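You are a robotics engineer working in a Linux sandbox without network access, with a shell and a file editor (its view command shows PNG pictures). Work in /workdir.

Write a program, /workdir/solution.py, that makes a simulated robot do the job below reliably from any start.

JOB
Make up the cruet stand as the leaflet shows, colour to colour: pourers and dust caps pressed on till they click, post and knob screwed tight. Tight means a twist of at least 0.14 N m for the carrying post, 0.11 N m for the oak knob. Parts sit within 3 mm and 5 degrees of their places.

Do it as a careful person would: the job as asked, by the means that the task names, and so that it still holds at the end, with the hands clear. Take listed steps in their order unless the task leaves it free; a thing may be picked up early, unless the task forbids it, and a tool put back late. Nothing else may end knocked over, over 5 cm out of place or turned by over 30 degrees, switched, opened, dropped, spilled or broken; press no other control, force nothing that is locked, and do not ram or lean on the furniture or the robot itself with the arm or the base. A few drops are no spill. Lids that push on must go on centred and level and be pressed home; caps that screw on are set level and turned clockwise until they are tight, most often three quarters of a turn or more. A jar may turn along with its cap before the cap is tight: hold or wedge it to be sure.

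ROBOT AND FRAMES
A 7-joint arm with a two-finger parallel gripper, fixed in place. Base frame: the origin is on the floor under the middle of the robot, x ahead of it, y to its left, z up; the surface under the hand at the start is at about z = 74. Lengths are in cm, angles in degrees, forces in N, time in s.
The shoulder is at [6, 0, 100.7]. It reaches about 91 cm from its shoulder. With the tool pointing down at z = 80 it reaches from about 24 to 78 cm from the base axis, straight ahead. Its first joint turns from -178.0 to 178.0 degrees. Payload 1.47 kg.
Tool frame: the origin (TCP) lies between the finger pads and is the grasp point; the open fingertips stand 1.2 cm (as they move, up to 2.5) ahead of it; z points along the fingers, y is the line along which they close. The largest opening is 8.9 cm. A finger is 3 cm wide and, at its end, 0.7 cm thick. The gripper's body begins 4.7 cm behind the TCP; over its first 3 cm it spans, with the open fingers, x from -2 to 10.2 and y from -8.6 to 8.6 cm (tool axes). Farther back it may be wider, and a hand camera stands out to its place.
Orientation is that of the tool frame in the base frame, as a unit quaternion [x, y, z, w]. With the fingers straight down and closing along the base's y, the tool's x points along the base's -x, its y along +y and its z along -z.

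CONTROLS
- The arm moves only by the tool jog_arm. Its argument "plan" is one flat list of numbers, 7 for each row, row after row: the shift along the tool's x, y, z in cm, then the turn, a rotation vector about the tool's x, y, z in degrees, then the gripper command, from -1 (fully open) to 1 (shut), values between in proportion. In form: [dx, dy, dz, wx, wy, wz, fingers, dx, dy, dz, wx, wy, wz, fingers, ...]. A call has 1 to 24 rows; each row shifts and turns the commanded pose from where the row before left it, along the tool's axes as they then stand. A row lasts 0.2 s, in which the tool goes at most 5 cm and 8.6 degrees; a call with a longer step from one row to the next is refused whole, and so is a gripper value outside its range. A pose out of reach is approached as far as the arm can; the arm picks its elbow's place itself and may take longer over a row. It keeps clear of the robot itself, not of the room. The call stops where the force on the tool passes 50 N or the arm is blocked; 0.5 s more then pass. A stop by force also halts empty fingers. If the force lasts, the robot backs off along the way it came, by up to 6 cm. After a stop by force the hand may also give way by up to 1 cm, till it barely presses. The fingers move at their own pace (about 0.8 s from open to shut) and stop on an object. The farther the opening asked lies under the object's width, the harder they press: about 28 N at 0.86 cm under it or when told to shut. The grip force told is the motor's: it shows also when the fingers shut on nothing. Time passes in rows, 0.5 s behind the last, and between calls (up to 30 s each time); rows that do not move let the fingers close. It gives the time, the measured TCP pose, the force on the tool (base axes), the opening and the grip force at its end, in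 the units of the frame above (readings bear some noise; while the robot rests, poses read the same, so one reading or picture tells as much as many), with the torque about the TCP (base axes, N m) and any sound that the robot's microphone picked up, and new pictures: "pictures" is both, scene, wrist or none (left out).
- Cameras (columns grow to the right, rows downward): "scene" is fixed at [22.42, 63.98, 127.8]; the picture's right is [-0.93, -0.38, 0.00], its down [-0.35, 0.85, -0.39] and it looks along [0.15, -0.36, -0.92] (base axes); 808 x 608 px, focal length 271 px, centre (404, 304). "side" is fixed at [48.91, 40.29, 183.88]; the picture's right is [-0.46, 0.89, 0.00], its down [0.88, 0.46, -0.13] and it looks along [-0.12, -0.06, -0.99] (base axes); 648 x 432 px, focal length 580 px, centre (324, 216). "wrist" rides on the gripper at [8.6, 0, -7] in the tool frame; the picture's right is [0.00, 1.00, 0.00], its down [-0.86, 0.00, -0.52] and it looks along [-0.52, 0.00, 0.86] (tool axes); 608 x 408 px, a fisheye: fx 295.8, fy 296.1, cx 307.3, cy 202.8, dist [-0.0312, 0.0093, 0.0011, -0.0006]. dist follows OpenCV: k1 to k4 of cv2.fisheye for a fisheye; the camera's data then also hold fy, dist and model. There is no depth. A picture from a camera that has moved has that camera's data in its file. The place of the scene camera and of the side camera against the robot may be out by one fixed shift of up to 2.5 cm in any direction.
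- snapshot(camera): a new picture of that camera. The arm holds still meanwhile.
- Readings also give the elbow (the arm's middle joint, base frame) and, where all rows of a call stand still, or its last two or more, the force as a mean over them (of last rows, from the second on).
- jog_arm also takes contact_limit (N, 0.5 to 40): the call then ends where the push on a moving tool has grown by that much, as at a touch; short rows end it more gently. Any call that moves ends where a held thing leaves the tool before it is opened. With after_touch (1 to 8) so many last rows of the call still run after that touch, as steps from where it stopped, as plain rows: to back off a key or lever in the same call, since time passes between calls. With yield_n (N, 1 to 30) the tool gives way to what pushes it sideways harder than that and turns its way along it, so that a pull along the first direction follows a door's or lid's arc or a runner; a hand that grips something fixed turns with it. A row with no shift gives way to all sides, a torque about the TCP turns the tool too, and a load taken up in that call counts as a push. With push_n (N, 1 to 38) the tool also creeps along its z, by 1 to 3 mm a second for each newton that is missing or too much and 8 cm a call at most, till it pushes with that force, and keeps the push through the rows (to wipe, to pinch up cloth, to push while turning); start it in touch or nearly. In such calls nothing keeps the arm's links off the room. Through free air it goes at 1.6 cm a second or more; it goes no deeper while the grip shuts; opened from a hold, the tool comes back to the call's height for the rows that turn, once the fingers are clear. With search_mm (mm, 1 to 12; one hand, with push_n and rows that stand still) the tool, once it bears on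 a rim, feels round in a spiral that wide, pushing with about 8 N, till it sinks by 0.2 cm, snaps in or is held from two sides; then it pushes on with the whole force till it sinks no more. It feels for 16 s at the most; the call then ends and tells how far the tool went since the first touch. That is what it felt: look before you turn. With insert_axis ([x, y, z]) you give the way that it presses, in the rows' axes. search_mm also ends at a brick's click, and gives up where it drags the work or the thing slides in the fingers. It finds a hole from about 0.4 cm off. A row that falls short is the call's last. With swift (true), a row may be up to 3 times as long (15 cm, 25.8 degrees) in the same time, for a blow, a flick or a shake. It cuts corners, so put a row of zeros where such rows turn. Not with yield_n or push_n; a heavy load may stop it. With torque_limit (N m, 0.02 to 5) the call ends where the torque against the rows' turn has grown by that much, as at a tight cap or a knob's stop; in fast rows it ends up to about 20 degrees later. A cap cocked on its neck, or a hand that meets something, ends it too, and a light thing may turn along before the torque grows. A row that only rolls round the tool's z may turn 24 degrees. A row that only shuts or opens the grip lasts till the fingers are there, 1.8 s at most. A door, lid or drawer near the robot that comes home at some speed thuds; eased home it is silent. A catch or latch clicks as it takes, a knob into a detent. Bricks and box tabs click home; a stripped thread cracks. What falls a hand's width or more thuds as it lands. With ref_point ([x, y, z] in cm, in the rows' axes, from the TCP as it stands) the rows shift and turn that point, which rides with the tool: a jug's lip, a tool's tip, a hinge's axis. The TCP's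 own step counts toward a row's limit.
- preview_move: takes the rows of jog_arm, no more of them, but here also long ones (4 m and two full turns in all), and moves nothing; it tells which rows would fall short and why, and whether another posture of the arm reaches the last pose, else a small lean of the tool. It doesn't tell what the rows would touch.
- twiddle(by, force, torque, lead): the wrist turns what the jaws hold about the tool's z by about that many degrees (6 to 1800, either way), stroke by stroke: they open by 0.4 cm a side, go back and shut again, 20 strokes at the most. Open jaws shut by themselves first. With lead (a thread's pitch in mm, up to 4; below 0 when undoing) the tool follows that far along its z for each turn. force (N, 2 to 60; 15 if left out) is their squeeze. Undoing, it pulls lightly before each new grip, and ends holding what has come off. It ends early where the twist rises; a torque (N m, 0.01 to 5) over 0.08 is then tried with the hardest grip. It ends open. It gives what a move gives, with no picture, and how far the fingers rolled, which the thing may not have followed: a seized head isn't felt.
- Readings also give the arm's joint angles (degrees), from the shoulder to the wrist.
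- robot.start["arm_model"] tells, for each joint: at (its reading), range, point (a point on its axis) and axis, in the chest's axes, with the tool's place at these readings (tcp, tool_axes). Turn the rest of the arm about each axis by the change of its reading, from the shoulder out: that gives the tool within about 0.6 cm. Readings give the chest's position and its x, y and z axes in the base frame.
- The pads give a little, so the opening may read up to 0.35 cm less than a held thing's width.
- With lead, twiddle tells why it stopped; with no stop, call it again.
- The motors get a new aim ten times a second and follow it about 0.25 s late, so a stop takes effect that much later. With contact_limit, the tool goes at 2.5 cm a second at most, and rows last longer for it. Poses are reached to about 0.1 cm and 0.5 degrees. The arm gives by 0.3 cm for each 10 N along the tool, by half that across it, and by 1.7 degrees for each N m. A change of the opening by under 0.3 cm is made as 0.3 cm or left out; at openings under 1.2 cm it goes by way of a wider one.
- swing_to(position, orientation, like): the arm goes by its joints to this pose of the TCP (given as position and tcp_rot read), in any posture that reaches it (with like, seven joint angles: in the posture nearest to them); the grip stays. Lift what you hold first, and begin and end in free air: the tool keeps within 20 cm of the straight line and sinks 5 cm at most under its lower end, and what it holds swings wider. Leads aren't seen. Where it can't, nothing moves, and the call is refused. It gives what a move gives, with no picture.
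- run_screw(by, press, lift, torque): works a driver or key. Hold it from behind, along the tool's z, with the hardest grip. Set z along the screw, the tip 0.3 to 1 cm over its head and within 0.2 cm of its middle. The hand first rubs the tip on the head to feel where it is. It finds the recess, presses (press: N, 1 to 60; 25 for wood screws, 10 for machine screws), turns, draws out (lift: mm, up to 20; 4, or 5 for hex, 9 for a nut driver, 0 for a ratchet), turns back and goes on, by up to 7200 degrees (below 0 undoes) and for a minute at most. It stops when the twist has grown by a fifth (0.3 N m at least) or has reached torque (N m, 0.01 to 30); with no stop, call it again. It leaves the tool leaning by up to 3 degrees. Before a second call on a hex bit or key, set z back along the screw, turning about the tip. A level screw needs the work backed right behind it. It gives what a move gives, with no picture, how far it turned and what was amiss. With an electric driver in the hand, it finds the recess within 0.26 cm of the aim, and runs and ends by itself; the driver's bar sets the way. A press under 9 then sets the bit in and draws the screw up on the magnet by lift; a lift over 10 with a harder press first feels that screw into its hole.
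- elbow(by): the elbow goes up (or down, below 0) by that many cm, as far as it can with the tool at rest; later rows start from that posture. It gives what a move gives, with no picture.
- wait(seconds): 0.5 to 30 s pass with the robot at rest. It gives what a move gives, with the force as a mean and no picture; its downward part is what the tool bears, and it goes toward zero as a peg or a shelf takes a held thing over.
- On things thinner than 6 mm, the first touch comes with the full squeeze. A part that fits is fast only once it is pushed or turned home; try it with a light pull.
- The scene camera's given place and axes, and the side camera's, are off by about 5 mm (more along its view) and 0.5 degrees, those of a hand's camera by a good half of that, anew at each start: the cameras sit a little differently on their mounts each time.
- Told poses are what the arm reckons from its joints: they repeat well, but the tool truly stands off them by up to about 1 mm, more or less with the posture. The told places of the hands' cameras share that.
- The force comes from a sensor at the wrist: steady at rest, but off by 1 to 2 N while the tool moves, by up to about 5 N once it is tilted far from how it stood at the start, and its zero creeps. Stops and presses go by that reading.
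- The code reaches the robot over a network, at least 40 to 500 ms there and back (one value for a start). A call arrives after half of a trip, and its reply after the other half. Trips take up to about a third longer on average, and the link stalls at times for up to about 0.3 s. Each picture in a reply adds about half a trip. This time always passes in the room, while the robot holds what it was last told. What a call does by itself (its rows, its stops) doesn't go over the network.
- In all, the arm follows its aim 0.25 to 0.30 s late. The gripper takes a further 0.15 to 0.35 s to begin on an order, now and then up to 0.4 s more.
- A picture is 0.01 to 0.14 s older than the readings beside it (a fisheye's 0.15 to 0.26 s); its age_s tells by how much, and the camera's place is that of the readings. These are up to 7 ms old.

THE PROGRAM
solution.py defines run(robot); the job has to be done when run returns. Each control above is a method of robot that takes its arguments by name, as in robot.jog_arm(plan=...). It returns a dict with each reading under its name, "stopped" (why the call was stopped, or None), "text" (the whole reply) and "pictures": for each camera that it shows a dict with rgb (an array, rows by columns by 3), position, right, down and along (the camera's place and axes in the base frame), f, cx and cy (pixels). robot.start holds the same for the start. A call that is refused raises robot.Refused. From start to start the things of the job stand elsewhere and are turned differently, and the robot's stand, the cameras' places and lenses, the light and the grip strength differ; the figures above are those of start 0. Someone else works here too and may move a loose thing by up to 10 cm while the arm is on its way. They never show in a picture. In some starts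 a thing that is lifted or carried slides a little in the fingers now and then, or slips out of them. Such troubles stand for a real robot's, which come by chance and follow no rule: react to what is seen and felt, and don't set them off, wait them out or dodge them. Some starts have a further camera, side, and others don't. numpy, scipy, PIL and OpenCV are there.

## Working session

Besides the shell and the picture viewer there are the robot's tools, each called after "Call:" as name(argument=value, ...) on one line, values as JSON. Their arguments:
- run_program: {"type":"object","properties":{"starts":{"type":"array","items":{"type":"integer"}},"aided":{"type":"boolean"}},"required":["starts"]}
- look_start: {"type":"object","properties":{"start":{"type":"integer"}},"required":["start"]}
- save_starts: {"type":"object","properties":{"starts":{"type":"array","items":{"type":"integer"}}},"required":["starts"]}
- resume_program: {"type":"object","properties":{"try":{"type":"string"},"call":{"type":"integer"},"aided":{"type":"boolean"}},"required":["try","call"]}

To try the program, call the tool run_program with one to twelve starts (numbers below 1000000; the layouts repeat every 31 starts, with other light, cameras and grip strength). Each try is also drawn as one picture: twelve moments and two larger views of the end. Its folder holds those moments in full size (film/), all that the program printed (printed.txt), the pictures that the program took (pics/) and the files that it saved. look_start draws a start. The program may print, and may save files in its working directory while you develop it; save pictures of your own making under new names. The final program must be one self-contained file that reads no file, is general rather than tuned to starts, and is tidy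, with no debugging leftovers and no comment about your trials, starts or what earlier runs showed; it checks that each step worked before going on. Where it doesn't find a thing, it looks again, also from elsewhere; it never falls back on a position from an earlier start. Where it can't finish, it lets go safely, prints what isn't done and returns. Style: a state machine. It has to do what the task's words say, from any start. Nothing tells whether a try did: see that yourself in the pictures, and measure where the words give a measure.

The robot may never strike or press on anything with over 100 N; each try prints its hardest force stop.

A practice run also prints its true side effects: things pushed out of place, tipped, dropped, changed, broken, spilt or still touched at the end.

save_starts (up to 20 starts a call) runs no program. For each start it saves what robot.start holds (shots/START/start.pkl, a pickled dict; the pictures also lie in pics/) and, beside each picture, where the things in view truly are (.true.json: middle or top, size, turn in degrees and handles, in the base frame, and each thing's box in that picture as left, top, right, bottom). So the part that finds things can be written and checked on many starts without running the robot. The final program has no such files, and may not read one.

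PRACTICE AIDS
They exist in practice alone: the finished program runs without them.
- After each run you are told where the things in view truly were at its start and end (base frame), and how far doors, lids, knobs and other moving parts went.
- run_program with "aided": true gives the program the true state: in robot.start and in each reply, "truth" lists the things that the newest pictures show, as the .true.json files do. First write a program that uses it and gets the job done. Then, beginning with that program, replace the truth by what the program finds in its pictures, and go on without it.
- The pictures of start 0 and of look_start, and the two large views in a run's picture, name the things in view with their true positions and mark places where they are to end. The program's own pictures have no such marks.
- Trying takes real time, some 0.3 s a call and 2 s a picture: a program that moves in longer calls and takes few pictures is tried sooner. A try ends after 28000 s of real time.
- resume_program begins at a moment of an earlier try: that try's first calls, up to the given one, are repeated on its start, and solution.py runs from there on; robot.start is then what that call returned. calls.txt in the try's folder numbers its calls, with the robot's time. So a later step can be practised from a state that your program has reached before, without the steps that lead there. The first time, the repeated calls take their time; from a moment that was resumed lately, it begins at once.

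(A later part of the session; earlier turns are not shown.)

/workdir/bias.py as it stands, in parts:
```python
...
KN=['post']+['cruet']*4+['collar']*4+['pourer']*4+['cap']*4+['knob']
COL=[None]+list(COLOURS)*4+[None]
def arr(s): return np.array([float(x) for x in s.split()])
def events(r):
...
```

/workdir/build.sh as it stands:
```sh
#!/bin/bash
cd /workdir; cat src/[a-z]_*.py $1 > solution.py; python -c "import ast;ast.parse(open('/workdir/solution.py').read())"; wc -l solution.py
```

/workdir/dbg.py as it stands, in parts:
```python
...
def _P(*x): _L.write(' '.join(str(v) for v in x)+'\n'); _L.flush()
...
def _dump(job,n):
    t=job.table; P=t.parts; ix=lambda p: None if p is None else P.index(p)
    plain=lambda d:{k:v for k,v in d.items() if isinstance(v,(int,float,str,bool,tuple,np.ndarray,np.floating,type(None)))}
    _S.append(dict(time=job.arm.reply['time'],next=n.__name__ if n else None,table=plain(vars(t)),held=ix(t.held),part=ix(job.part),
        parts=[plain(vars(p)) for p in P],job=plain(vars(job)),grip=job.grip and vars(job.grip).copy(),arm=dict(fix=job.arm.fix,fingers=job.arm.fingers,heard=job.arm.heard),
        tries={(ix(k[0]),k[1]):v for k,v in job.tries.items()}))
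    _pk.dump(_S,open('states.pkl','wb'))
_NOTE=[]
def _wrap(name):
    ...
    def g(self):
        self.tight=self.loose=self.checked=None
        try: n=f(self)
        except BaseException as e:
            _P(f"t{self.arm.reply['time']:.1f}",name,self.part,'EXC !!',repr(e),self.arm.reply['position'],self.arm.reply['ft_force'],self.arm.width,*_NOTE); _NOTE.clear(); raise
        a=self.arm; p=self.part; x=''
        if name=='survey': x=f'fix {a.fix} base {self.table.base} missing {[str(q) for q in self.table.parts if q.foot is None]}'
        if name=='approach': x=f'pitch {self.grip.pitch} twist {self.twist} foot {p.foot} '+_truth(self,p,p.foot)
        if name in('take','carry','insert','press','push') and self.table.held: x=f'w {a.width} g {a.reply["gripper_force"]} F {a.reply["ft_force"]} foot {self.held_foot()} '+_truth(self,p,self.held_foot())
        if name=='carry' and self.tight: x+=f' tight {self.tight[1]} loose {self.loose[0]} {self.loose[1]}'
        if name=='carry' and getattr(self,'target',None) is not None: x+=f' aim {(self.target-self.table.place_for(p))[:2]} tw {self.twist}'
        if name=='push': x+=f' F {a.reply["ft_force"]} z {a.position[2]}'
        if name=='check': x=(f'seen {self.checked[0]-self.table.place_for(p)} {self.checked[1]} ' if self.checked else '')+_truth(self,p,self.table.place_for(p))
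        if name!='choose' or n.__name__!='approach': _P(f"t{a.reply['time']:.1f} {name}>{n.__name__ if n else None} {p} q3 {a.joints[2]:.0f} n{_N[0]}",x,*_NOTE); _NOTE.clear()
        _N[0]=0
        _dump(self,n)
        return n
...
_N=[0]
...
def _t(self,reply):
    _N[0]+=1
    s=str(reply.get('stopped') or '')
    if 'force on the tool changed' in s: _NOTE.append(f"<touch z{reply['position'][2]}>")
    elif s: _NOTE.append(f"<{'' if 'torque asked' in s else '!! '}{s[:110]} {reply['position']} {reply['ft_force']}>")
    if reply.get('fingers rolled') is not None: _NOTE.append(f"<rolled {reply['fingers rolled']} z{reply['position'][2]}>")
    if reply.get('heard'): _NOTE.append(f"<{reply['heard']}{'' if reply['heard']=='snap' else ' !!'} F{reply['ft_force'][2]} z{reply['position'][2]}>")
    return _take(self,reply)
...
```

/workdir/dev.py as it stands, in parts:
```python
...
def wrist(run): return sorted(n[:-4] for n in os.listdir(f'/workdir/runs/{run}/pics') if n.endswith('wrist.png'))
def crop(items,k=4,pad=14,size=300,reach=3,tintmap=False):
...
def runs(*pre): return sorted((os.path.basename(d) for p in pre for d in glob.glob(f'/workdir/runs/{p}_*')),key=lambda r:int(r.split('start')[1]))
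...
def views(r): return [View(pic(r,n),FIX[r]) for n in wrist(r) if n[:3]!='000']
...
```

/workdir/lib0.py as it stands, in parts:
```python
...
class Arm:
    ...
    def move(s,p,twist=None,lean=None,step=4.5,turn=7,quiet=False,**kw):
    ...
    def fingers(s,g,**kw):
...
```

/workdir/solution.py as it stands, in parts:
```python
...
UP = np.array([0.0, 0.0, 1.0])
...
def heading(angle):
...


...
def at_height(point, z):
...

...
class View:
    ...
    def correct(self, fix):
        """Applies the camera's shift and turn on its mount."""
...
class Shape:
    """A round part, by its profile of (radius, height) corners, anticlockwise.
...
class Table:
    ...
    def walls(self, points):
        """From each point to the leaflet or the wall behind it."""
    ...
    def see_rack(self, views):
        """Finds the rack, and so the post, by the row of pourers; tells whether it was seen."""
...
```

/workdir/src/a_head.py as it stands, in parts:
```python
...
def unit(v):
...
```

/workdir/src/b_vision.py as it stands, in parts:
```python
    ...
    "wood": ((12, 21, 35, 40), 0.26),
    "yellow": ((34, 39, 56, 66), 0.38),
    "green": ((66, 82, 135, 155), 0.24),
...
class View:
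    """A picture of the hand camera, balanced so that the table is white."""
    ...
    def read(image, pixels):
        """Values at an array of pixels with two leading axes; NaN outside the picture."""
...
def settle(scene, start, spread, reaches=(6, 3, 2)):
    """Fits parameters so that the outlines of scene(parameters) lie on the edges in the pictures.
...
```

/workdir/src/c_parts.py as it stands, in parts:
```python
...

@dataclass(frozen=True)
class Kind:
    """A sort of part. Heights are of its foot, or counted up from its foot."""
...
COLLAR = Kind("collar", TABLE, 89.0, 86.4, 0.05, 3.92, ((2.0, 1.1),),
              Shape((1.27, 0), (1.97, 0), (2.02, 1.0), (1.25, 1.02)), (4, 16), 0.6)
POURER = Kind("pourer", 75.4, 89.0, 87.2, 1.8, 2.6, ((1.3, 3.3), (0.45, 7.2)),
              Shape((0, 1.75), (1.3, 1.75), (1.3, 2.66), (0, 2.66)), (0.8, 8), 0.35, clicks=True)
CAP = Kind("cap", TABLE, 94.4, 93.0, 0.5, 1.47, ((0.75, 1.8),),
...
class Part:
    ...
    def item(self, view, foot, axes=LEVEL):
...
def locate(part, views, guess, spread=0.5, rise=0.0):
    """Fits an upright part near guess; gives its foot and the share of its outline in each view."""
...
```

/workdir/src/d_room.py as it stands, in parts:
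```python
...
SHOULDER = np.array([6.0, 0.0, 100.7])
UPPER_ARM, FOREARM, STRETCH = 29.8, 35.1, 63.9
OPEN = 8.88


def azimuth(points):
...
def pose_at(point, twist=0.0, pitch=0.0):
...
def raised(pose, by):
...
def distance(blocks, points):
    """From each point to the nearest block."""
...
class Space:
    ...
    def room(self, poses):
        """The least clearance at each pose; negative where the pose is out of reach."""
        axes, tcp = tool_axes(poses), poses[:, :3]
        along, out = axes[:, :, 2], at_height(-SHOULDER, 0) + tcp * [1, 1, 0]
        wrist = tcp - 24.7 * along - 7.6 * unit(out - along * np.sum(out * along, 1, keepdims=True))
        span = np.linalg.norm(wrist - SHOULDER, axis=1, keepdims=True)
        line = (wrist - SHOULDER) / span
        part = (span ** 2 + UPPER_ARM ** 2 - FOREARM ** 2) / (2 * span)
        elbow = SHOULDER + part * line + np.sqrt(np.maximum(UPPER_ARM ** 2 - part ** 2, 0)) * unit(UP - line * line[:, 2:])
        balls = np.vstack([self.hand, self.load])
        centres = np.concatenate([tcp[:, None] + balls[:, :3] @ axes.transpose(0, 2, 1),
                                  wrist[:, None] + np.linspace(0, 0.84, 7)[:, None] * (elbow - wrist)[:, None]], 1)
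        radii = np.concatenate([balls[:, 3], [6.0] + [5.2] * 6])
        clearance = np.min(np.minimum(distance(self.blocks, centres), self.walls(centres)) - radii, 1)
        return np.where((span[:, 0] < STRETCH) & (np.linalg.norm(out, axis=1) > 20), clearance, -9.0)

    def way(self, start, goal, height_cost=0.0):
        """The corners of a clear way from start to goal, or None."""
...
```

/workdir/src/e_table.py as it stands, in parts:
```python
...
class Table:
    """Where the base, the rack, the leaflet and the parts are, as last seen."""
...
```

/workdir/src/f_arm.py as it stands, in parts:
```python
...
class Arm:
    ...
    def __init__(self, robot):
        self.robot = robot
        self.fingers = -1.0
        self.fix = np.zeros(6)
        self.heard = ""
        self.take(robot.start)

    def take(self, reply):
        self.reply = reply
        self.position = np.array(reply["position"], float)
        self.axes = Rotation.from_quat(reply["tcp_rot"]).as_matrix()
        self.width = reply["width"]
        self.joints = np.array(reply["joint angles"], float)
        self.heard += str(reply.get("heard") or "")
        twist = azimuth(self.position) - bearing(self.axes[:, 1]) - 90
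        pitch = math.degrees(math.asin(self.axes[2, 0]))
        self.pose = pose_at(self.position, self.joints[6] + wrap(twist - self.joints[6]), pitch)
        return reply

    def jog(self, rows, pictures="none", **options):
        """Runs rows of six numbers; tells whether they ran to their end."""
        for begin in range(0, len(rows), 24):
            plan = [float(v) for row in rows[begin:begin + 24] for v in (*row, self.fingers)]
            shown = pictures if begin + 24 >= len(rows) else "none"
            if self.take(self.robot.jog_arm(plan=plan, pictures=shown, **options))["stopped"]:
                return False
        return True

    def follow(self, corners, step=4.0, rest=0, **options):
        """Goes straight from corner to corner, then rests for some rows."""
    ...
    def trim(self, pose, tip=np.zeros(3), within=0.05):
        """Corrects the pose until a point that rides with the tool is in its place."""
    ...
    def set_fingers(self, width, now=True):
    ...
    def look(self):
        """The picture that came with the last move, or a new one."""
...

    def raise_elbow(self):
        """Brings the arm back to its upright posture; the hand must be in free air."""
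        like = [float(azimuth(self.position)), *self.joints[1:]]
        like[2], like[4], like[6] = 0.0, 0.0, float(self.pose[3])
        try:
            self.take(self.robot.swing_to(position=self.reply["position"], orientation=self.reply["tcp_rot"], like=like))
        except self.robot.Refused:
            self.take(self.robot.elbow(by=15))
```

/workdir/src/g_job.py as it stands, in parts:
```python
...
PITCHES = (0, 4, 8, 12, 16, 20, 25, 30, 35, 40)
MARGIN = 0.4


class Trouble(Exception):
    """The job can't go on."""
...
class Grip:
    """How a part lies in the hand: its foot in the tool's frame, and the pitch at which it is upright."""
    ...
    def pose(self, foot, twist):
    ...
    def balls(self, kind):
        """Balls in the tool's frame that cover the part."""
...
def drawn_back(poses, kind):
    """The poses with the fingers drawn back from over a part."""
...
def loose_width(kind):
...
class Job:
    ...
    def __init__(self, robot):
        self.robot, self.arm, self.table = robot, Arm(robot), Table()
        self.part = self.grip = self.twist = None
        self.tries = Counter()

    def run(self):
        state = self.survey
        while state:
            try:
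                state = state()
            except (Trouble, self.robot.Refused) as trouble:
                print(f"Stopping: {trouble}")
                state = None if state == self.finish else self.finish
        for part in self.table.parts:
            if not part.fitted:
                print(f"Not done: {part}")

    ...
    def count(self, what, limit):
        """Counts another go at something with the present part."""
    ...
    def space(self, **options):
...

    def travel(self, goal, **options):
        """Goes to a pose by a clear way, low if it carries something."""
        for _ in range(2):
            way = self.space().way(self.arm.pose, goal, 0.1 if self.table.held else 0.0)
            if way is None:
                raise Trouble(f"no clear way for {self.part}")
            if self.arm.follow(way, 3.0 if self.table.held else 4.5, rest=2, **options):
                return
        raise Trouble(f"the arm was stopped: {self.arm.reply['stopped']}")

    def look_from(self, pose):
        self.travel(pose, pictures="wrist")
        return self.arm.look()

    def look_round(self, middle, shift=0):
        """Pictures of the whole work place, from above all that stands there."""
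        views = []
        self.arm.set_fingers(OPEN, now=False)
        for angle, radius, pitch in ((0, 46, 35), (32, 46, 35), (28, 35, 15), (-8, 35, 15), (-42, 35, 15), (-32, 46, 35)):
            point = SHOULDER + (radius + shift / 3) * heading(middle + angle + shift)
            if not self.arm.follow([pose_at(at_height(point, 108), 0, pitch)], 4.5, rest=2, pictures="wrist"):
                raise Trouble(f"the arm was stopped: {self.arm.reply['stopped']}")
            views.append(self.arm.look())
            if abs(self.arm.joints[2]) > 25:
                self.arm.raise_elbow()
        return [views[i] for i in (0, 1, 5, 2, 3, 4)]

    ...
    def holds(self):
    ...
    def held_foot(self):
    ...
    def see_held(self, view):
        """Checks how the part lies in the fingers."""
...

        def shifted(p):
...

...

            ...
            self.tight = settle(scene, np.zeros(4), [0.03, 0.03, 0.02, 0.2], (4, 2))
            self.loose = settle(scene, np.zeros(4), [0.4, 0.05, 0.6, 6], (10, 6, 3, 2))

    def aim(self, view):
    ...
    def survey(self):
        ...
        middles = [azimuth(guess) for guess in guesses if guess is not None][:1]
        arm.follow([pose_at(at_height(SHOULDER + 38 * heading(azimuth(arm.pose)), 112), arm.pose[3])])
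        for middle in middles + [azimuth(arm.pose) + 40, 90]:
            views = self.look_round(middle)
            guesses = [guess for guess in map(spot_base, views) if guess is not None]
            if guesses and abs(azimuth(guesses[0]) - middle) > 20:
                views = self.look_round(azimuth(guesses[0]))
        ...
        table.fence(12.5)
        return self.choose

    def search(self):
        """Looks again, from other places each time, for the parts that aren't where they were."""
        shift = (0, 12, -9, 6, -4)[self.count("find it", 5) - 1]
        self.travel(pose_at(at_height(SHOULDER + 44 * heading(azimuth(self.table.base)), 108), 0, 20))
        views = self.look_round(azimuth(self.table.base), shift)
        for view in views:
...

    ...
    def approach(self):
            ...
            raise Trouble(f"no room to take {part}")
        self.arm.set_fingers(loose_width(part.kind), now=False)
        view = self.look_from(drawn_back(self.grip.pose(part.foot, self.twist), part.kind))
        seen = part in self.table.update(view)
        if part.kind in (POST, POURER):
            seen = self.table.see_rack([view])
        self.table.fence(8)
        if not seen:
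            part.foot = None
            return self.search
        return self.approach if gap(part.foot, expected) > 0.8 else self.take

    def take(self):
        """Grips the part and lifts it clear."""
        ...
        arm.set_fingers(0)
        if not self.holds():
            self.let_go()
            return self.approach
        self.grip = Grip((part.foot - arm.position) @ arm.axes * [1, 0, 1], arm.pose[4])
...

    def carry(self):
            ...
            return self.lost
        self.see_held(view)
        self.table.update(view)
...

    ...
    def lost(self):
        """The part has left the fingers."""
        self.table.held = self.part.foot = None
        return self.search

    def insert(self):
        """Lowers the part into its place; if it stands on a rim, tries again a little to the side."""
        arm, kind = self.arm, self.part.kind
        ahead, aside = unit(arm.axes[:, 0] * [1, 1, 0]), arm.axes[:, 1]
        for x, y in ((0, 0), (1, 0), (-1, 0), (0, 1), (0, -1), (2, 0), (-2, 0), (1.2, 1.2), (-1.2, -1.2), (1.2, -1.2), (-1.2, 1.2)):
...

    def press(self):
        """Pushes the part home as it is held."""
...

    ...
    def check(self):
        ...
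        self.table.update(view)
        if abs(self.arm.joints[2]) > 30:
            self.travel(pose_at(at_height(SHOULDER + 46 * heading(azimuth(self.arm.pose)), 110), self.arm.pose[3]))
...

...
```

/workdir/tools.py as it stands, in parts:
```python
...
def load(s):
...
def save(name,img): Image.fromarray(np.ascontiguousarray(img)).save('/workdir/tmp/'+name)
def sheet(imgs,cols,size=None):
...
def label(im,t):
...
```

Call:
run_program(starts=[6], aided=true)

```text
start 6: the program ran to its end; ended at 123 s after 44 calls; force stops 0; side effects: none; picture: runs/018_start6/film.png
truly, at the start (base frame, cm): marble cruet base middle [4.0, 44.7, 76.1], turned -81.0 degrees; olive oil cruet middle [-35.2, 55.5, 80.9], turned -106.0 degrees; cork drip collar middle [26.1, 29.5, 74.5], turned -179.0 degrees; sunflower oil cruet middle [-14.8, 59.6, 80.9], turned -13.0 degrees; cork drip collar middle [33.2, 36.4, 74.5], turned -112.0 degrees; wine vinegar cruet middle [-11.1, 41.8, 80.9], turned 51.0 degrees; cork drip collar middle [52.6, 57.6, 74.5], turned 126.0 degrees; rice vinegar cruet middle [-15.5, 29.2, 80.9], turned 47.0 degrees; cork drip collar middle [42.6, 43.7, 74.5], turned -122.0 degrees; carrying post middle [44.6, 56.6, 84.7], turned -92.0 degrees; green pourer middle [30.3, 57.1, 79.0], turned -2.0 degrees; green dust cap middle [50.0, 32.8, 74.9], turned 84.0 degrees; yellow pourer middle [39.3, 56.8, 79.0], turned -2.0 degrees; yellow dust cap middle [3.3, 31.8, 74.9], turned -62.0 degrees; red pourer middle [25.8, 57.3, 79.0], turned -2.0 degrees; red dust cap middle [22.2, 34.0, 74.9], turned 92.0 degrees
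truly, at the end (base frame, cm): marble cruet base middle [4.0, 44.7, 76.1], turned -81.0 degrees; olive oil cruet middle [-35.2, 55.5, 80.9], turned -106.0 degrees; cork drip collar middle [26.1, 29.5, 74.5], turned -179.0 degrees; sunflower oil cruet middle [-14.8, 59.6, 80.9], turned -13.0 degrees; cork drip collar middle [33.2, 36.4, 74.5], turned -112.0 degrees; wine vinegar cruet middle [-11.1, 41.8, 80.9], turned 51.0 degrees; cork drip collar middle [52.6, 57.6, 74.5], turned 126.0 degrees; rice vinegar cruet middle [-15.5, 29.2, 80.9], turned 47.0 degrees; cork drip collar middle [42.6, 43.7, 74.5], turned -122.0 degrees; carrying post middle [44.6, 56.6, 84.7], turned -92.0 degrees; green pourer middle [30.3, 57.1, 79.0], turned -2.0 degrees; green dust cap middle [50.0, 32.8, 74.9], turned 84.0 degrees; yellow pourer middle [39.3, 56.8, 79.0], turned -2.0 degrees; yellow dust cap middle [3.3, 31.8, 74.9], turned -62.0 degrees; red pourer middle [25.8, 57.3, 79.0], turned -2.0 degrees; red dust cap middle [22.2, 34.0, 74.9], turned 92.0 degrees
```

```bash
cd /workdir && cat runs/018_start6/log.txt | sed 's/  */ /g; s/\.\([] ]\)/\1/g'
```

```text
(30, 40, 112, -140) miss 0.1 [ 50 -15 -16 107 -4 88 -136] [ 5 -3 130]
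(90, 56, 108) miss 0.2 [72 18 23 76 -7 87 4] [ 8 14 127]
 swing [90 20 0 76 0 87 0] -> [88 17 3 76 -1 86 0] [ 6 14 127]
 swing [ 45 45 80 76 -45 86 10] -> [ 41 36 76 74 -35 95 20] [ 16 16 124]
(136, 60, 102) miss 0.3 [ 94 44 71 71 -41 91 22] [ -1 21 120]
(90, 45, 102) miss 0.2 [ 3 39 107 112 -37 83 30] [ 23 6 124]
(90, 56, 108) miss 0.3 [ 40 39 81 74 -39 96 23] [ 17 16 123]
 swing [90 20 0 74 0 96 0] -> [88 17 3 77 -1 86 0] [ 6 14 127]
 swing [ 45 45 80 77 -45 86 10] -> [ 41 36 76 75 -35 94 20] [ 16 16 124]
(130, 41, 102) miss 0.2 [ 21 30 121 120 -26 78 22] [ 16 9 127]
(90, 45, 102) miss 0.3 [ 0 35 107 112 -34 81 27] [ 22 5 126]
(90, 56, 108) miss 0.3 [ 41 38 78 74 -37 96 22] [ 17 16 123]
 swing [90 20 0 74 0 96 0] -> [88 18 2 76 -1 87 1] [ 6 14 127]
 swing [ 45 45 80 76 -45 87 10] -> [ 42 36 76 74 -35 95 21] [ 16 16 124]
(126, 35, 102) miss 0.2 [ 15 46 130 130 -34 85 32] [ 23 9 123]
(90, 45, 102) miss 0.1 [ 5 44 108 111 -41 86 33] [ 24 7 123]
(90, 56, 108) miss 0.1 [ 40 42 84 73 -43 99 24] [ 18 17 122]
 swing [90 20 0 73 0 99 0] -> [88 18 2 76 -1 87 0] [ 6 14 127]
 swing [ 45 45 80 76 -45 87 10] -> [ 42 36 76 74 -35 95 20] [ 16 16 124]
(130, 72, 96, 0, 8) miss 0.3 [112 63 59 38 -51 87 14] [ -8 24 112]
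(90, 45, 102) miss 0.4 [ 2 38 108 112 -36 82 29] [ 23 5 125]
(90, 56, 108) miss 0.4 [ 41 39 79 74 -38 96 23] [ 17 16 123]
 swing [90 20 0 74 0 96 0] -> [88 18 3 76 -1 87 1] [ 6 14 127]
 swing [ 45 45 80 76 -45 87 10] -> [ 42 36 76 74 -36 95 21] [ 16 16 124]
(145, 50, 102) miss 0.4 [ 73 39 95 100 -39 85 28] [ 6 19 124]
(90, 45, 102) miss 0.3 [ 9 51 110 110 -47 92 37] [ 27 8 120]
(90, 56, 108) miss 0.3 [ 39 47 90 73 -48 101 27] [ 19 18 121]
 swing [ 90 20 0 73 0 101 0] -> [78 18 15 77 -4 86 2] [ 8 14 127]
 swing [ 45 45 80 77 -45 86 10] -> [ 40 36 77 75 -36 94 21] [ 17 16 123]
(130, 41, 102, -60) miss 0.4 [ 34 44 117 120 -38 85 -28] [ 19 14 124]
(90, 45, 102) miss 0.3 [ 1 35 107 112 -34 82 27] [ 22 5 126]
(90, 56, 108) miss 0.4 [ 40 37 78 75 -36 95 22] [ 17 16 123]
 swing [90 20 0 75 0 95 0] -> [88 17 3 77 -0 86 0] [ 6 14 127]
 swing [ 45 45 80 77 -45 86 10] -> [ 40 36 76 75 -34 94 21] [ 16 16 124]
(130, 41, 102, 60) miss 0.3 [ 9 22 129 122 -18 74 75] [ 13 5 129]
(90, 45, 102) miss 0.4 [ 2 38 107 112 -37 83 30] [ 23 6 125]
(90, 56, 108) miss 0.3 [ 40 39 80 74 -39 96 22] [ 17 16 123]
 swing [90 20 0 74 0 96 0] -> [88 18 3 76 -1 86 0] [ 6 14 127]
 swing [ 45 45 80 76 -45 86 10] -> [ 41 36 76 74 -35 94 20] [ 16 16 124]
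(115, 40, 102) miss 0.2 [ 8 34 122 122 -29 79 25] [ 19 6 126]
(90, 45, 102) miss 0.3 [ -0 34 107 112 -33 80 26] [ 21 5 126]
(90, 56, 108) miss 0.2 [ 41 36 76 74 -35 95 20] [ 17 16 124]
 swing [90 20 0 74 0 95 0] -> [88 17 2 76 -0 86 0] [ 6 14 127]
```

```bash
cd /workdir && sed -i 's/"yellow": ((34, 39, 56, 66), 0.38)/"yellow": ((30, 35, 56, 66), 0.38)/' src/b_vision.py && cat > held.py <<'E'
from bias import *
def tool_of(c):
    r,d,a=c['right'],c['down'],c['along']; k=np.hypot(.86,.52)
    x=unit(-0.856*d-0.517*a); z=unit(-0.517*d+0.856*a); return c['position']-8.6*x+7*z,np.stack([x,r,z],1)
def held_pics(r):
    T={n:tool_of({k:np.array(v) for k,v in json.load(open(f'/workdir/runs/{r}/pics/{n}.json')).items() if k in('right','down','along','position')}) for n in wrist(r)}
    lo=0
    for ev,s,err,l in events(r):
        if ev!='carry>insert': continue
        i=s['part']; g=Grip(**s['grip']); foot=arr(re.search(r'foot \[([^]]*)\]',l).group(1))
        N=[n for n in T if np.linalg.norm(T[n][0]+T[n][1]@g.foot-foot)<0.12 and int(n[:3])>lo]
        if not N: continue
        lo=int(N[0][:3]); yield i,s,g,err,N[0],T[N[0]]
if __name__=='__main__':
  ims=[]
  for r in runs('013','014'):
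    R=defaultdict(list)
    for i,s,g,err,n,(tcp,ax) in held_pics(r):
        p=Table().parts[i]
        if not p.kind.shape: continue
        v=View(pic(r,n),s['arm']['fix']); f=tcp+ax@g.foot
        q,sh=settle(lambda d:[p.item(v,f+ax@d)],np.zeros(3),[0.2,0.2,0.05],(6,3,2))
        R[KN[i]].append([*q[:2],sh[0]])
        if r in('014_start4','013_start7') and COL[i] in('yellow','green',None): ims.append(crop([p.item(v,f+ax@q)],size=240,pad=25))
    print(r,' '.join(f"{k} x{np.mean(v,0)[0]:.2f} y{np.mean(v,0)[1]:.2f}±{np.std(v,0)[1]:.2f} s{np.mean(v,0)[2]:.2f} |" for k,v in R.items()))
  save('a.png',sheet(ims,6))
E
python held.py
```

```text
013_start0 cruet x0.04 y0.00±0.04 s0.77 | collar x0.09 y-0.01±0.00 s0.66 | pourer x0.08 y-0.01±0.02 s0.30 | cap x0.07 y-0.00±0.01 s0.55 | knob x0.24 y0.00±0.00 s0.34 |
014_start1 pourer x0.00 y0.00±0.00 s0.00 |
014_start2 cruet x-0.02 y0.02±0.01 s0.83 | cap x0.00 y0.00±0.00 s0.00 |
014_start4 
014_start5 cruet x-0.08 y0.04±0.00 s0.71 | cap x0.07 y0.02±0.01 s0.48 | knob x0.11 y0.03±0.00 s0.25 |
014_start6 
013_start7 cruet x0.04 y-0.02±0.05 s0.67 | collar x0.02 y0.03±0.01 s0.62 | pourer x-0.02 y0.04±0.03 s0.31 | cap x-0.07 y0.04±0.01 s0.51 | knob x0.16 y0.01±0.00 s0.25 |
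014_start8 cruet x-0.01 y-0.05±0.02 s0.75 | collar x-0.06 y-0.03±0.00 s0.61 | pourer x-0.13 y-0.01±0.01 s0.37 | cap x-0.07 y-0.01±0.01 s0.41 | knob x0.11 y-0.02±0.00 s0.38 |
```

View /workdir/tmp/a.png

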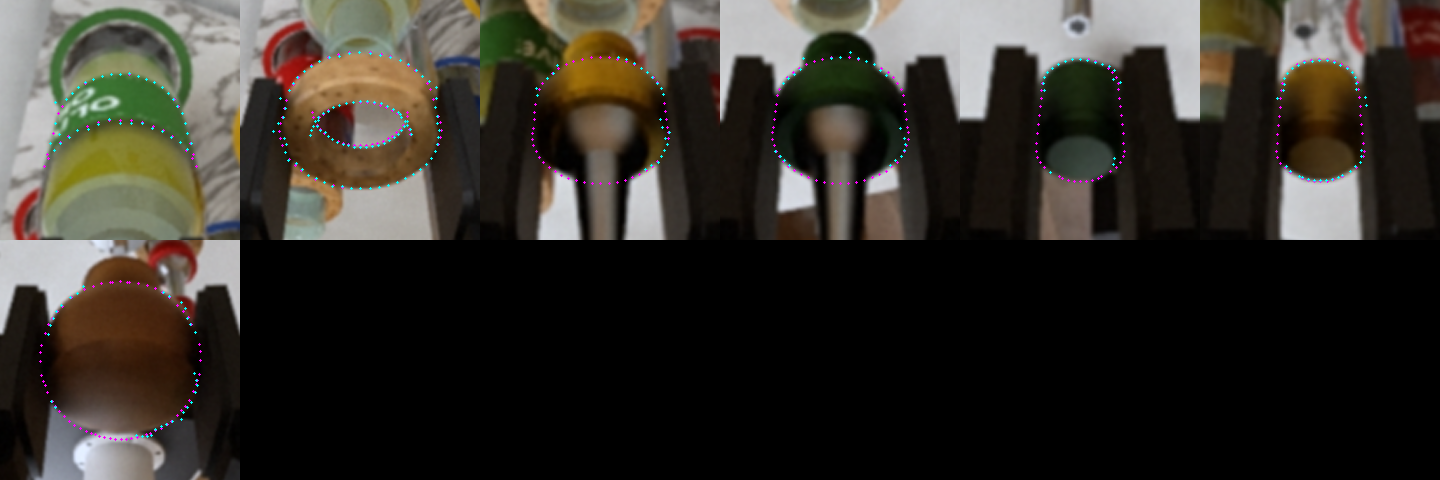

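```bash
cd /workdir && python - <<'E'
s=open('held.py').read()
a=s.index('def tool_of'); b=s.index('    lo=0')
s=s[:a]+'''def tools_of(r):
    J=lambda n:json.load(open(f'/workdir/runs/{r}/pics/{n}.json'))
    fr=lambda c:(np.array(c['position']),np.array([c['right'],c['down'],c['along']]).T)
    S=load(num(r)) if num(r)<31 else pickle.load(open(f'/workdir/runs/{r}/start.pkl','rb'))
    o,A=fr(J('000_wrist')); R=Rotation.from_quat(S['tcp_rot']).as_matrix(); t=A.T@(np.array(S['position'])-o); M=A.T@R
    out={}
    for n in wrist(r):
        o,A=fr(J(n)); out[n]=(o+A@t,A@M)
    return out
def held_pics(r):
    T=tools_of(r)
'''+s[b:]
s=s.replace('<0.12','<0.2')
open('held.py','w').write(s)
E
python held.py; python - <<'E'
from tools import *
from scipy.spatial.transform import Rotation
for s in range(8):
    S=load(s); c=S['pictures']['wrist']; R=Rotation.from_quat(S['tcp_rot']).as_matrix()
    print(((np.array(c['position'])-S['position'])@R).round(1),(np.array(c['along'])@R).round(2),c['f'],end=' | ')
E
```

```text
013_start0 cruet x0.08 y-0.05±0.03 s0.74 | collar x0.11 y-0.09±0.00 s0.63 | pourer x0.09 y-0.08±0.01 s0.33 | cap x0.07 y-0.09±0.01 s0.55 | knob x0.26 y-0.09±0.00 s0.36 |
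014_start1 cruet x0.02 y0.07±0.01 s0.79 | collar x0.01 y0.10±0.01 s0.60 | pourer x0.08 y0.10±0.01 s0.32 |
014_start2 cruet x0.04 y0.06±0.03 s0.78 | collar x0.04 y0.05±0.00 s0.50 | pourer x0.09 y0.05±0.00 s0.38 | cap x0.11 y0.05±0.01 s0.44 | knob x0.14 y0.05±0.00 s0.31 |
014_start4 pourer x0.06 y0.08±0.00 s0.32 | cap x-0.08 y0.09±0.00 s0.52 |
014_start5 cruet x0.03 y0.04±0.02 s0.75 | collar x0.12 y0.01±0.01 s0.58 | pourer x0.15 y0.02±0.01 s0.31 | cap x0.14 y0.02±0.01 s0.48 | knob x0.18 y0.04±0.00 s0.29 |
014_start6 cruet x0.03 y-0.01±0.03 s0.72 | collar x0.10 y-0.02±0.00 s0.61 | pourer x0.10 y-0.03±0.02 s0.27 | cap x0.13 y-0.02±0.02 s0.39 | knob x0.22 y0.02±0.00 s0.36 |
013_start7 cruet x0.10 y-0.06±0.00 s0.67 | collar x0.02 y-0.04±0.01 s0.58 | pourer x-0.02 y-0.03±0.03 s0.34 | cap x-0.07 y-0.04±0.01 s0.51 | knob x0.16 y-0.04±0.00 s0.24 |
014_start8 cruet x0.08 y-0.15±0.01 s0.75 | collar x0.01 y-0.13±0.00 s0.60 | pourer x0.01 y-0.03±0.08 s0.35 | cap x-0.00 y-0.12±0.01 s0.43 | knob x0.18 y-0.13±0.00 s0.38 |
[ 8.7 -0.1 -7.1] [-0.52  0.    0.86] 295.8 | [ 8.7  0.1 -7.1] [-0.52  0.    0.86] 295.8 | [ 8.7  0.  -7.1] [-0.52 -0.    0.86] 295.8 | [ 8.7 -0.1 -7.1] [-0.52  0.    0.86] 295.8 | [ 8.7  0.1 -7.1] [-0.52  0.    0.86] 295.8 | [ 8.7  0.  -7.1] [-0.52 -0.    0.86] 295.8 | [ 8.7 -0.  -7.1] [-0.52  0.    0.86] 295.8 | [ 8.7 -0.1 -7.1] [-0.52 -0.    0.86] 295.8 | 
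```

```bash
cd /workdir && cat > tmp/s.py <<'E'
import sys; sys.path.insert(0,'/workdir')
from held import *
for r in runs('013','014'):
    C={n:json.load(open(f'/workdir/runs/{r}/pics/{n}.json')) for n in wrist(r)}; T=tools_of(r)
    M=[];Y=[];lo=0
    for ev,s,err,l in events(r):
        if ev!='carry>insert': continue
        g=Grip(**s['grip']); foot=arr(re.search(r'foot \[([^]]*)\]',l).group(1))
        N=[n for n in T if np.linalg.norm(T[n][0]+T[n][1]@g.foot-foot)<0.5 and int(n[:3])>lo]
        if not N: continue
        n=N[0]; lo=int(n[:3]); ax=T[n][1]; M.append((np.array(C[n]['position'])-(foot-ax@g.foot))@ax)
        m=re.search(r'loose \[([^]]*)\]',l)
        if m: Y.append(arr(m.group(1))[1])
    print(r,len(M),np.mean(M,0).round(2),np.std(M,0).round(2),'online y',np.median(Y),np.round(np.std(Y),2),'fix',s['arm']['fix'].round(2))
E
python tmp/s.py
```

```text
013_start0 18 [ 8.56 -0.01 -7.09] [0.03 0.06 0.01] online y 0.01 0.04 fix [-0.1  -0.1   0.18 -0.07  0.02  0.02]
014_start1 16 [ 8.71 -0.11 -7.1 ] [0.03 0.02 0.01] online y -0.05 0.02 fix [ 0.11 -0.11  0.16 -0.19  0.11  0.23]
014_start2 18 [ 8.63 -0.06 -7.1 ] [0.06 0.04 0.04] online y -0.04 0.02 fix [-0.06  0.34  0.25 -0.15 -0.07  0.07]
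014_start4 18 [ 8.63 -0.14 -7.08] [0.03 0.02 0.01] online y -0.03 0.03 fix [-0.09 -0.08 -0.04 -0.17  0.18  0.1 ]
014_start5 18 [ 8.62 -0.08 -7.09] [0.02 0.02 0.01] online y -0.04 0.02 fix [-0.11 -0.19  0.11  0.04  0.29 -0.24]
014_start6 18 [ 8.64 -0.1  -7.09] [0.04 0.02 0.01] online y -0.04 0.03 fix [ 0.    0.02 -0.09  0.05  0.07 -0.42]
013_start7 18 [ 8.57  0.06 -7.08] [0.02 0.04 0.02] online y 0.04 0.03 fix [-0.01  0.01  0.26 -0.11  0.02 -0.08]
014_start8 18 [ 8.65  0.07 -7.05] [0.05 0.03 0.02] online y 0.02 0.02 fix [ 0.09  0.48  0.38 -0.12  0.28  0.08]
```

```bash
cd /workdir && cat >> held.py <<'E'
def pick_pics(r):
    T=tools_of(r); lo=0
    for ev,s,err,l in events(r):
        if ev!='approach>take': continue
        i=s['part']; p=Table().parts[i]; g=Grip(**s['grip']); foot=s['parts'][i]['foot']
        at=drawn_back(g.pose(foot,s['job']['twist']),p.kind)[:3]
        N=sorted([n for n in T if np.linalg.norm(T[n][0]-at)<1.2 and int(n[:3])>lo])
        if N: lo=int(N[0][:3]); yield p,s,foot,err,N[0],T[N[0]]
E
cat > tmp/s.py <<'E'
import sys; sys.path.insert(0,'/workdir')
from held import *
ims=[]
for r in ('014_start4','014_start5','013_start7'):
    for p,s,foot,err,n,(tcp,ax) in pick_pics(r):
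        if p.kind is POURER:
            v=View(pic(r,n),s['arm']['fix']); f,sh=locate(p,[v],foot,0.3)
            ims.append(label(crop([p.item(v,f)],size=330,pad=22),f"{sh[0]:.2f} {((f-foot-(err if err is not None else np.nan))@ax)[:2].round(2)}"))
save('a.png',sheet(ims,4))
E
python tmp/s.py >/dev/null
```

```text
(no output)
```

View /workdir/tmp/a.png

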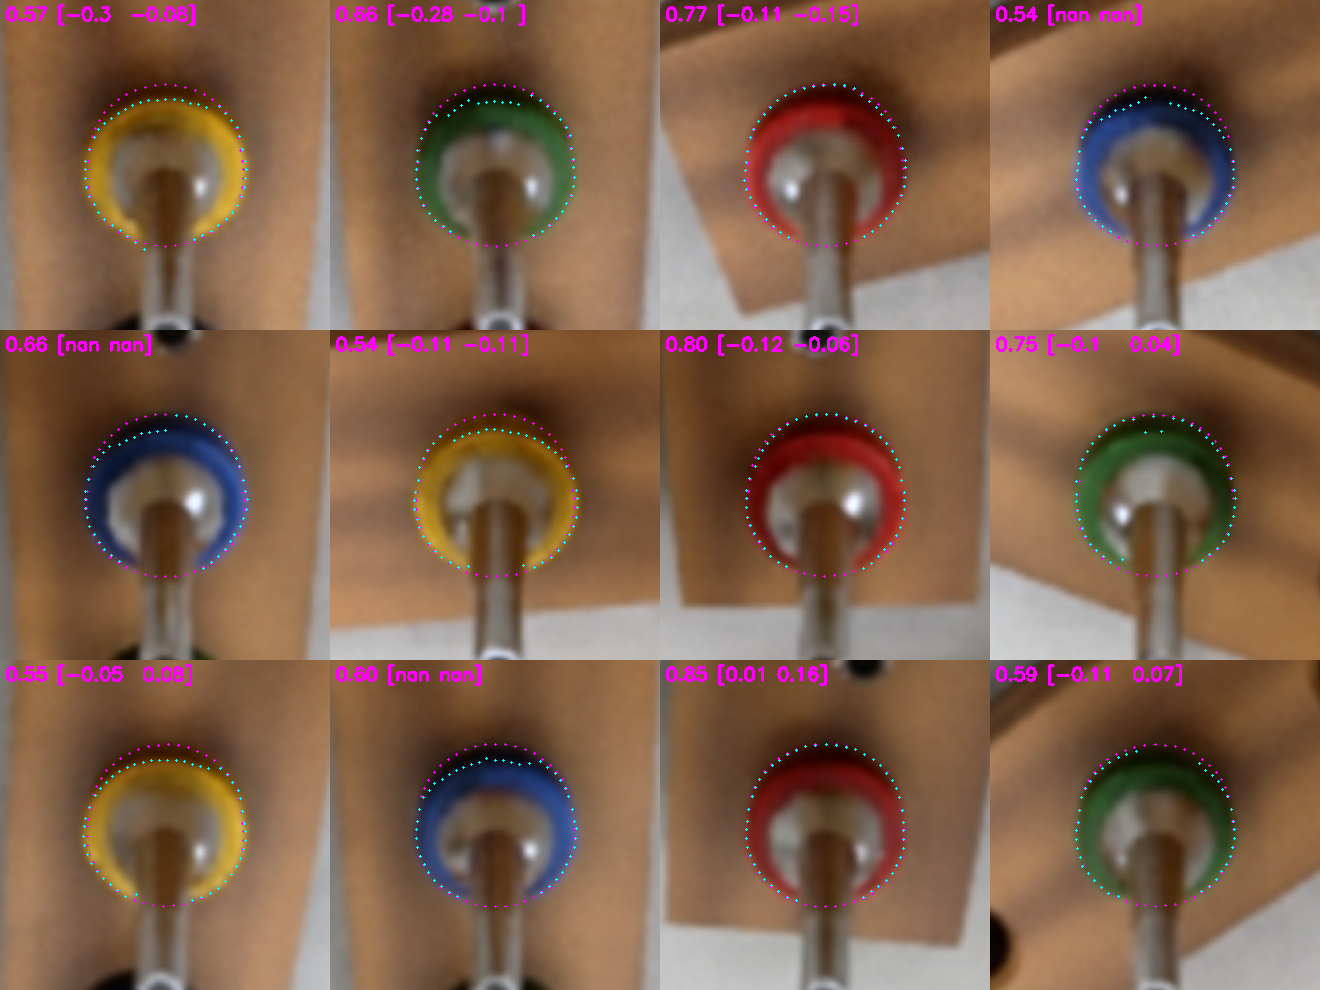

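```bash
cd /workdir && cat > ed.py <<'E'
def sub(f,a,b):
    f='/workdir/src/'+f; s=open(f).read(); assert s.count(a)==1,(f,a,s.count(a)); open(f,'w').write(s.replace(a,b))
def part(f,a,b,new):
    f='/workdir/src/'+f; s=open(f).read(); i=s.index(a); j=s.index(b,i) if b else len(s); open(f,'w').write(s[:i]+new+s[j:])
E
python - <<'E'
from ed import *
sub('c_parts.py','Shape((1.27, 0), (1.97, 0), (2.02, 1.0), (1.25, 1.02))','Shape((1.27, 0.1), (1.97, 0.15), (2.02, 1.1), (1.25, 1.1))')
sub('c_parts.py','Shape((0, 1.75), (1.3, 1.75), (1.3, 2.66), (0, 2.66))','Shape((0, 2.0), (1.28, 2.0), (1.28, 2.85), (0, 2.85))')
sub('d_room.py','''OPEN = 8.88
''','''MAST, MAST_RADIUS = np.array([-10.5, 16.5]), 3.0
MAST_AZIMUTH = 105     # further left, the forearm passes the robot's mast only with the elbow swung right
OPEN = 8.88
''')
sub('d_room.py','''        clearance = np.min(np.minimum(distance(self.blocks, centres), self.walls(centres)) - radii, 1)
''','''        clearance = np.min(np.minimum(distance(self.blocks, centres), self.walls(centres)) - radii, 1)
        mast = np.linalg.norm(centres[:, :len(balls), :2] - MAST, axis=2) - MAST_RADIUS - balls[:, 3]
        clearance = np.minimum(clearance, mast.min(1))
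''')
sub('f_arm.py','''        self.heard += str(reply.get("heard") or "")
''','''        self.heard += str(reply.get("heard") or "")
        self.fell_short = "out of reach" in reply["text"]
''')
sub('f_arm.py','''pictures=shown, **options))["stopped"]:''','''pictures=shown, **options))["stopped"] or self.fell_short:''')
sub('f_arm.py','''        self.heard = ""
        self.take''','''        self.heard = ""
        self.elbow_right = False
        self.take''')
part('f_arm.py','    def raise_elbow(self):',None,'''    def swing_elbow(self, right=False):
        """Brings the elbow upright, or out to the right; the hand must be in free air."""
        like = np.array([azimuth(self.position), self.joints[1], 0, self.joints[3], 0, self.joints[5], self.pose[3]])
        if right:
            like[1] = 45
            like += (-45, 0, 80, 0, -45, 0, 10)
        self.elbow_right = right
        try:
            self.take(self.robot.swing_to(position=self.reply["position"], orientation=self.reply["tcp_rot"],
                                          like=like.tolist()))
        except self.robot.Refused:
            self.take(self.robot.elbow(by=15))
''')
sub('g_job.py','''MARGIN = 0.4
''','''MARGIN = 0.4
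HOPS = sorted((0.14 * np.array([i + j % 2 / 2, 0.87 * j]) for i in range(-4, 5) for j in range(-2, 3)),
              key=lambda hop: math.hypot(hop[0] / 1.4, hop[1]))[:25]
''')
sub('g_job.py','''@dataclass
class Grip:''','''class Dropped(Exception):
    """The part has left the fingers."""


@dataclass
class Grip:''')
sub('g_job.py','''            except (Trouble,''','''            except Dropped:
                state = self.lost
            except (Trouble,''')
sub('g_job.py','''self.part = self.grip = self.twist = None
''','''self.part = self.grip = self.twist = self.target = None
        self.offsets = {}
''')
part('g_job.py','    def travel(self','    def look_from','''    def move(self, goal, **options):
        """Goes to a pose by a clear way, low if it carries something; tells whether it got there."""
        held = self.table.held
        way = self.space().way(self.arm.pose, goal, 0.1 if held else 0.0)
        if way is None:
            raise Trouble(f"no clear way for {self.part}")
        arrived = self.arm.follow(way, 3.0 if held else 4.5, rest=2, **options)
        if held and not self.holds():
            raise Dropped
        return arrived

    def set_elbow(self, right=False):
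        """Changes the arm's posture, high above the table."""
        point = at_height(SHOULDER + 56 * heading(min(azimuth(self.arm.pose), 92)), 108)
        self.move(pose_at(point, *self.arm.pose[3:]) if self.table.held else pose_at(point))
        self.arm.swing_elbow(right)

    def travel(self, goal, **options):
        """Goes to a pose, in another posture if the present one doesn't reach it."""
        for _ in range(3):
            if self.move(goal, **options):
                return
            if self.arm.fell_short:
                self.set_elbow(azimuth(goal) > 75 and not self.arm.elbow_right)
        raise Trouble("the arm can't get there")

''')
part('g_job.py','''            point = SHOULDER + (radius + shift''','        return [views[i]','''            angle += middle + shift
            beyond = max(angle - MAST_AZIMUTH, 0)
            point = SHOULDER + (radius + shift / 3) * heading(angle - beyond)
            self.arm.follow([pose_at(at_height(point, 108), -1.5 * beyond, pitch)], 4.5, rest=2, pictures="wrist")
            if self.arm.reply["stopped"]:
                raise Trouble(f"the arm was stopped: {self.arm.reply['stopped']}")
            views.append(self.arm.look())
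''')
sub('g_job.py','''        self.travel(pose_at(at_height(SHOULDER + 44 * heading(azimuth(self.table.base)), 108), 0, 20))
''','''        self.set_elbow()
''')
sub('g_job.py','''        arm.follow([pose_at(at_height(SHOULDER + 38 * heading(azimuth(arm.pose)), 112), arm.pose[3])])
        for middle in middles + [azimuth(arm.pose) + 40, 90]:
''','''        arm.follow([pose_at(at_height(SHOULDER + 38 * heading(azimuth(arm.pose)), 112), arm.pose[3])])
        for middle in middles + [azimuth(arm.pose) + 40, 90]:
            arm.follow([pose_at(at_height(SHOULDER + 52 * heading(min(middle, 92)), 110))], 4.5)
            arm.swing_elbow()
''')
sub('g_job.py','''        self.arm.set_fingers(loose_width(part.kind), now=False)
''','''        right = azimuth(part.foot) > MAST_AZIMUTH
        if right != self.arm.elbow_right or (not right and abs(self.arm.joints[2]) > 35):
            self.set_elbow(right)
        self.arm.set_fingers(loose_width(part.kind), now=False)
''')
sub('g_job.py','''            seen = self.table.see_rack([view])
''','''            seen = self.table.see_rack([view])
        if seen and part.kind is POURER:
            foot, found = locate(part, [view], part.foot, 0.2)
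            part.foot = foot if found[0] > POURER.likeness else part.foot
''')
sub('g_job.py','''        if not self.holds():
            return self.lost
        self.see_held(view)''','''        self.see_held(view)''')
sub('g_job.py','''        self.table.held = self.part.foot = None
        return self.search''','''        self.table.held = self.part.foot = None
        self.arm.follow([raised(self.arm.pose, 5)], 2.0)
        return self.search''')
part('g_job.py','''        ahead, aside = unit(''','''    def press(self)''','''        across = np.array([unit(arm.axes[:, 0] * [1, 1, 0]), arm.axes[:, 1]])
        for hop in HOPS:
            offset = self.offsets.get(kind.name, 0) + hop
            above = self.grip.pose(at_height(self.target + offset @ across, kind.entry + 0.3), self.twist)
            arm.follow([raised(arm.pose, max(above[2] - arm.pose[2], 0)), above], 1.0, rest=1, contact_limit=4)
            arm.trim(above, self.grip.foot)
            arm.heard = ""
            steps = [0.07] * 10 + [(kind.entry - kind.seat - 0.1) / 12] * 12
            arm.jog([[*-step * UP @ arm.axes, 0, 0, 0] for step in steps], contact_limit=2.5)
            if not self.holds():
                raise Dropped
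            if self.held_foot()[2] < kind.seat + 0.6 * (kind.entry - kind.seat):
                self.offsets[kind.name] = offset - 0.3 * hop
                self.part.foot = self.held_foot()
                return self.screw if kind.torque else self.press if kind.clicks else self.check
        raise Trouble(f"{self.part} doesn't go in")

''')
part('g_job.py','''        if abs(self.arm.joints[2]) > 30:''','        return self.choose\n\n    def finish','')
sub('g_job.py','''            self.loose = settle(scene, np.zeros(4), [0.4, 0.05, 0.6, 6], (10, 6, 3, 2))
''','''            self.loose = settle(scene, np.zeros(4), [0.4, 0.1, 0.6, 6], (10, 6, 3, 2))
            if self.loose[1][0] > 0.45:
                arm.fix = arm.fix - [0.6 * self.loose[0][1], 0, 0, 0, 0, 0]
                view.correct(arm.fix)
''')
E
sed -i "s/job=plain(vars(job))/job=dict(plain(vars(job)),offsets=dict(job.offsets))/; s/arm=dict(fix=job.arm.fix,/arm=dict(elbow_right=job.arm.elbow_right,fix=job.arm.fix,/" dbg.py
python - <<'E'
s=open('/workdir/dbg.py').read()
s=s.replace("""    if reply.get('fingers rolled')""","""    if 'out of reach' in reply['text']: _NOTE.append('<!! short '+reply['text'].split('out of reach')[1][36:120].split('\\n')[0]+'>')
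    if _N[1]==0: _pk.dump({k:v for k,v in reply.items() if k in('position','tcp_rot')},open('start.pkl','wb')); _N[1]=1
    if reply.get('fingers rolled')""").replace("_N=[0]","_N=[0,0]")
s=s.replace("""_P(f"t{self.arm.reply['time']:.1f}",name,self.part,'EXC !!'""","""_dump(self,self.lost if isinstance(e,Dropped) else getattr(self,name)); _P(f"t{self.arm.reply['time']:.1f}",name,self.part,'EXC !!'""")
open('/workdir/dbg.py','w').write(s)
E
./build.sh dbg.py; python -c "exec(open('solution.py').read().split('import pickle as _pk')[0]); print(np.round(HOPS,2).tolist())"; rm -f log.txt
```

```text
1251 solution.py
[[0.0, 0.0], [-0.14, 0.0], [0.14, 0.0], [-0.07, -0.12], [-0.07, 0.12], [0.07, -0.12], [0.07, 0.12], [-0.21, -0.12], [-0.21, 0.12], [0.21, -0.12], [0.21, 0.12], [-0.28, 0.0], [0.28, 0.0], [0.0, -0.24], [0.0, 0.24], [-0.14, -0.24], [-0.14, 0.24], [0.14, -0.24], [0.14, 0.24], [-0.35, -0.12], [-0.35, 0.12], [0.35, -0.12], [0.35, 0.12], [-0.42, 0.0], [0.42, 0.0]]
```

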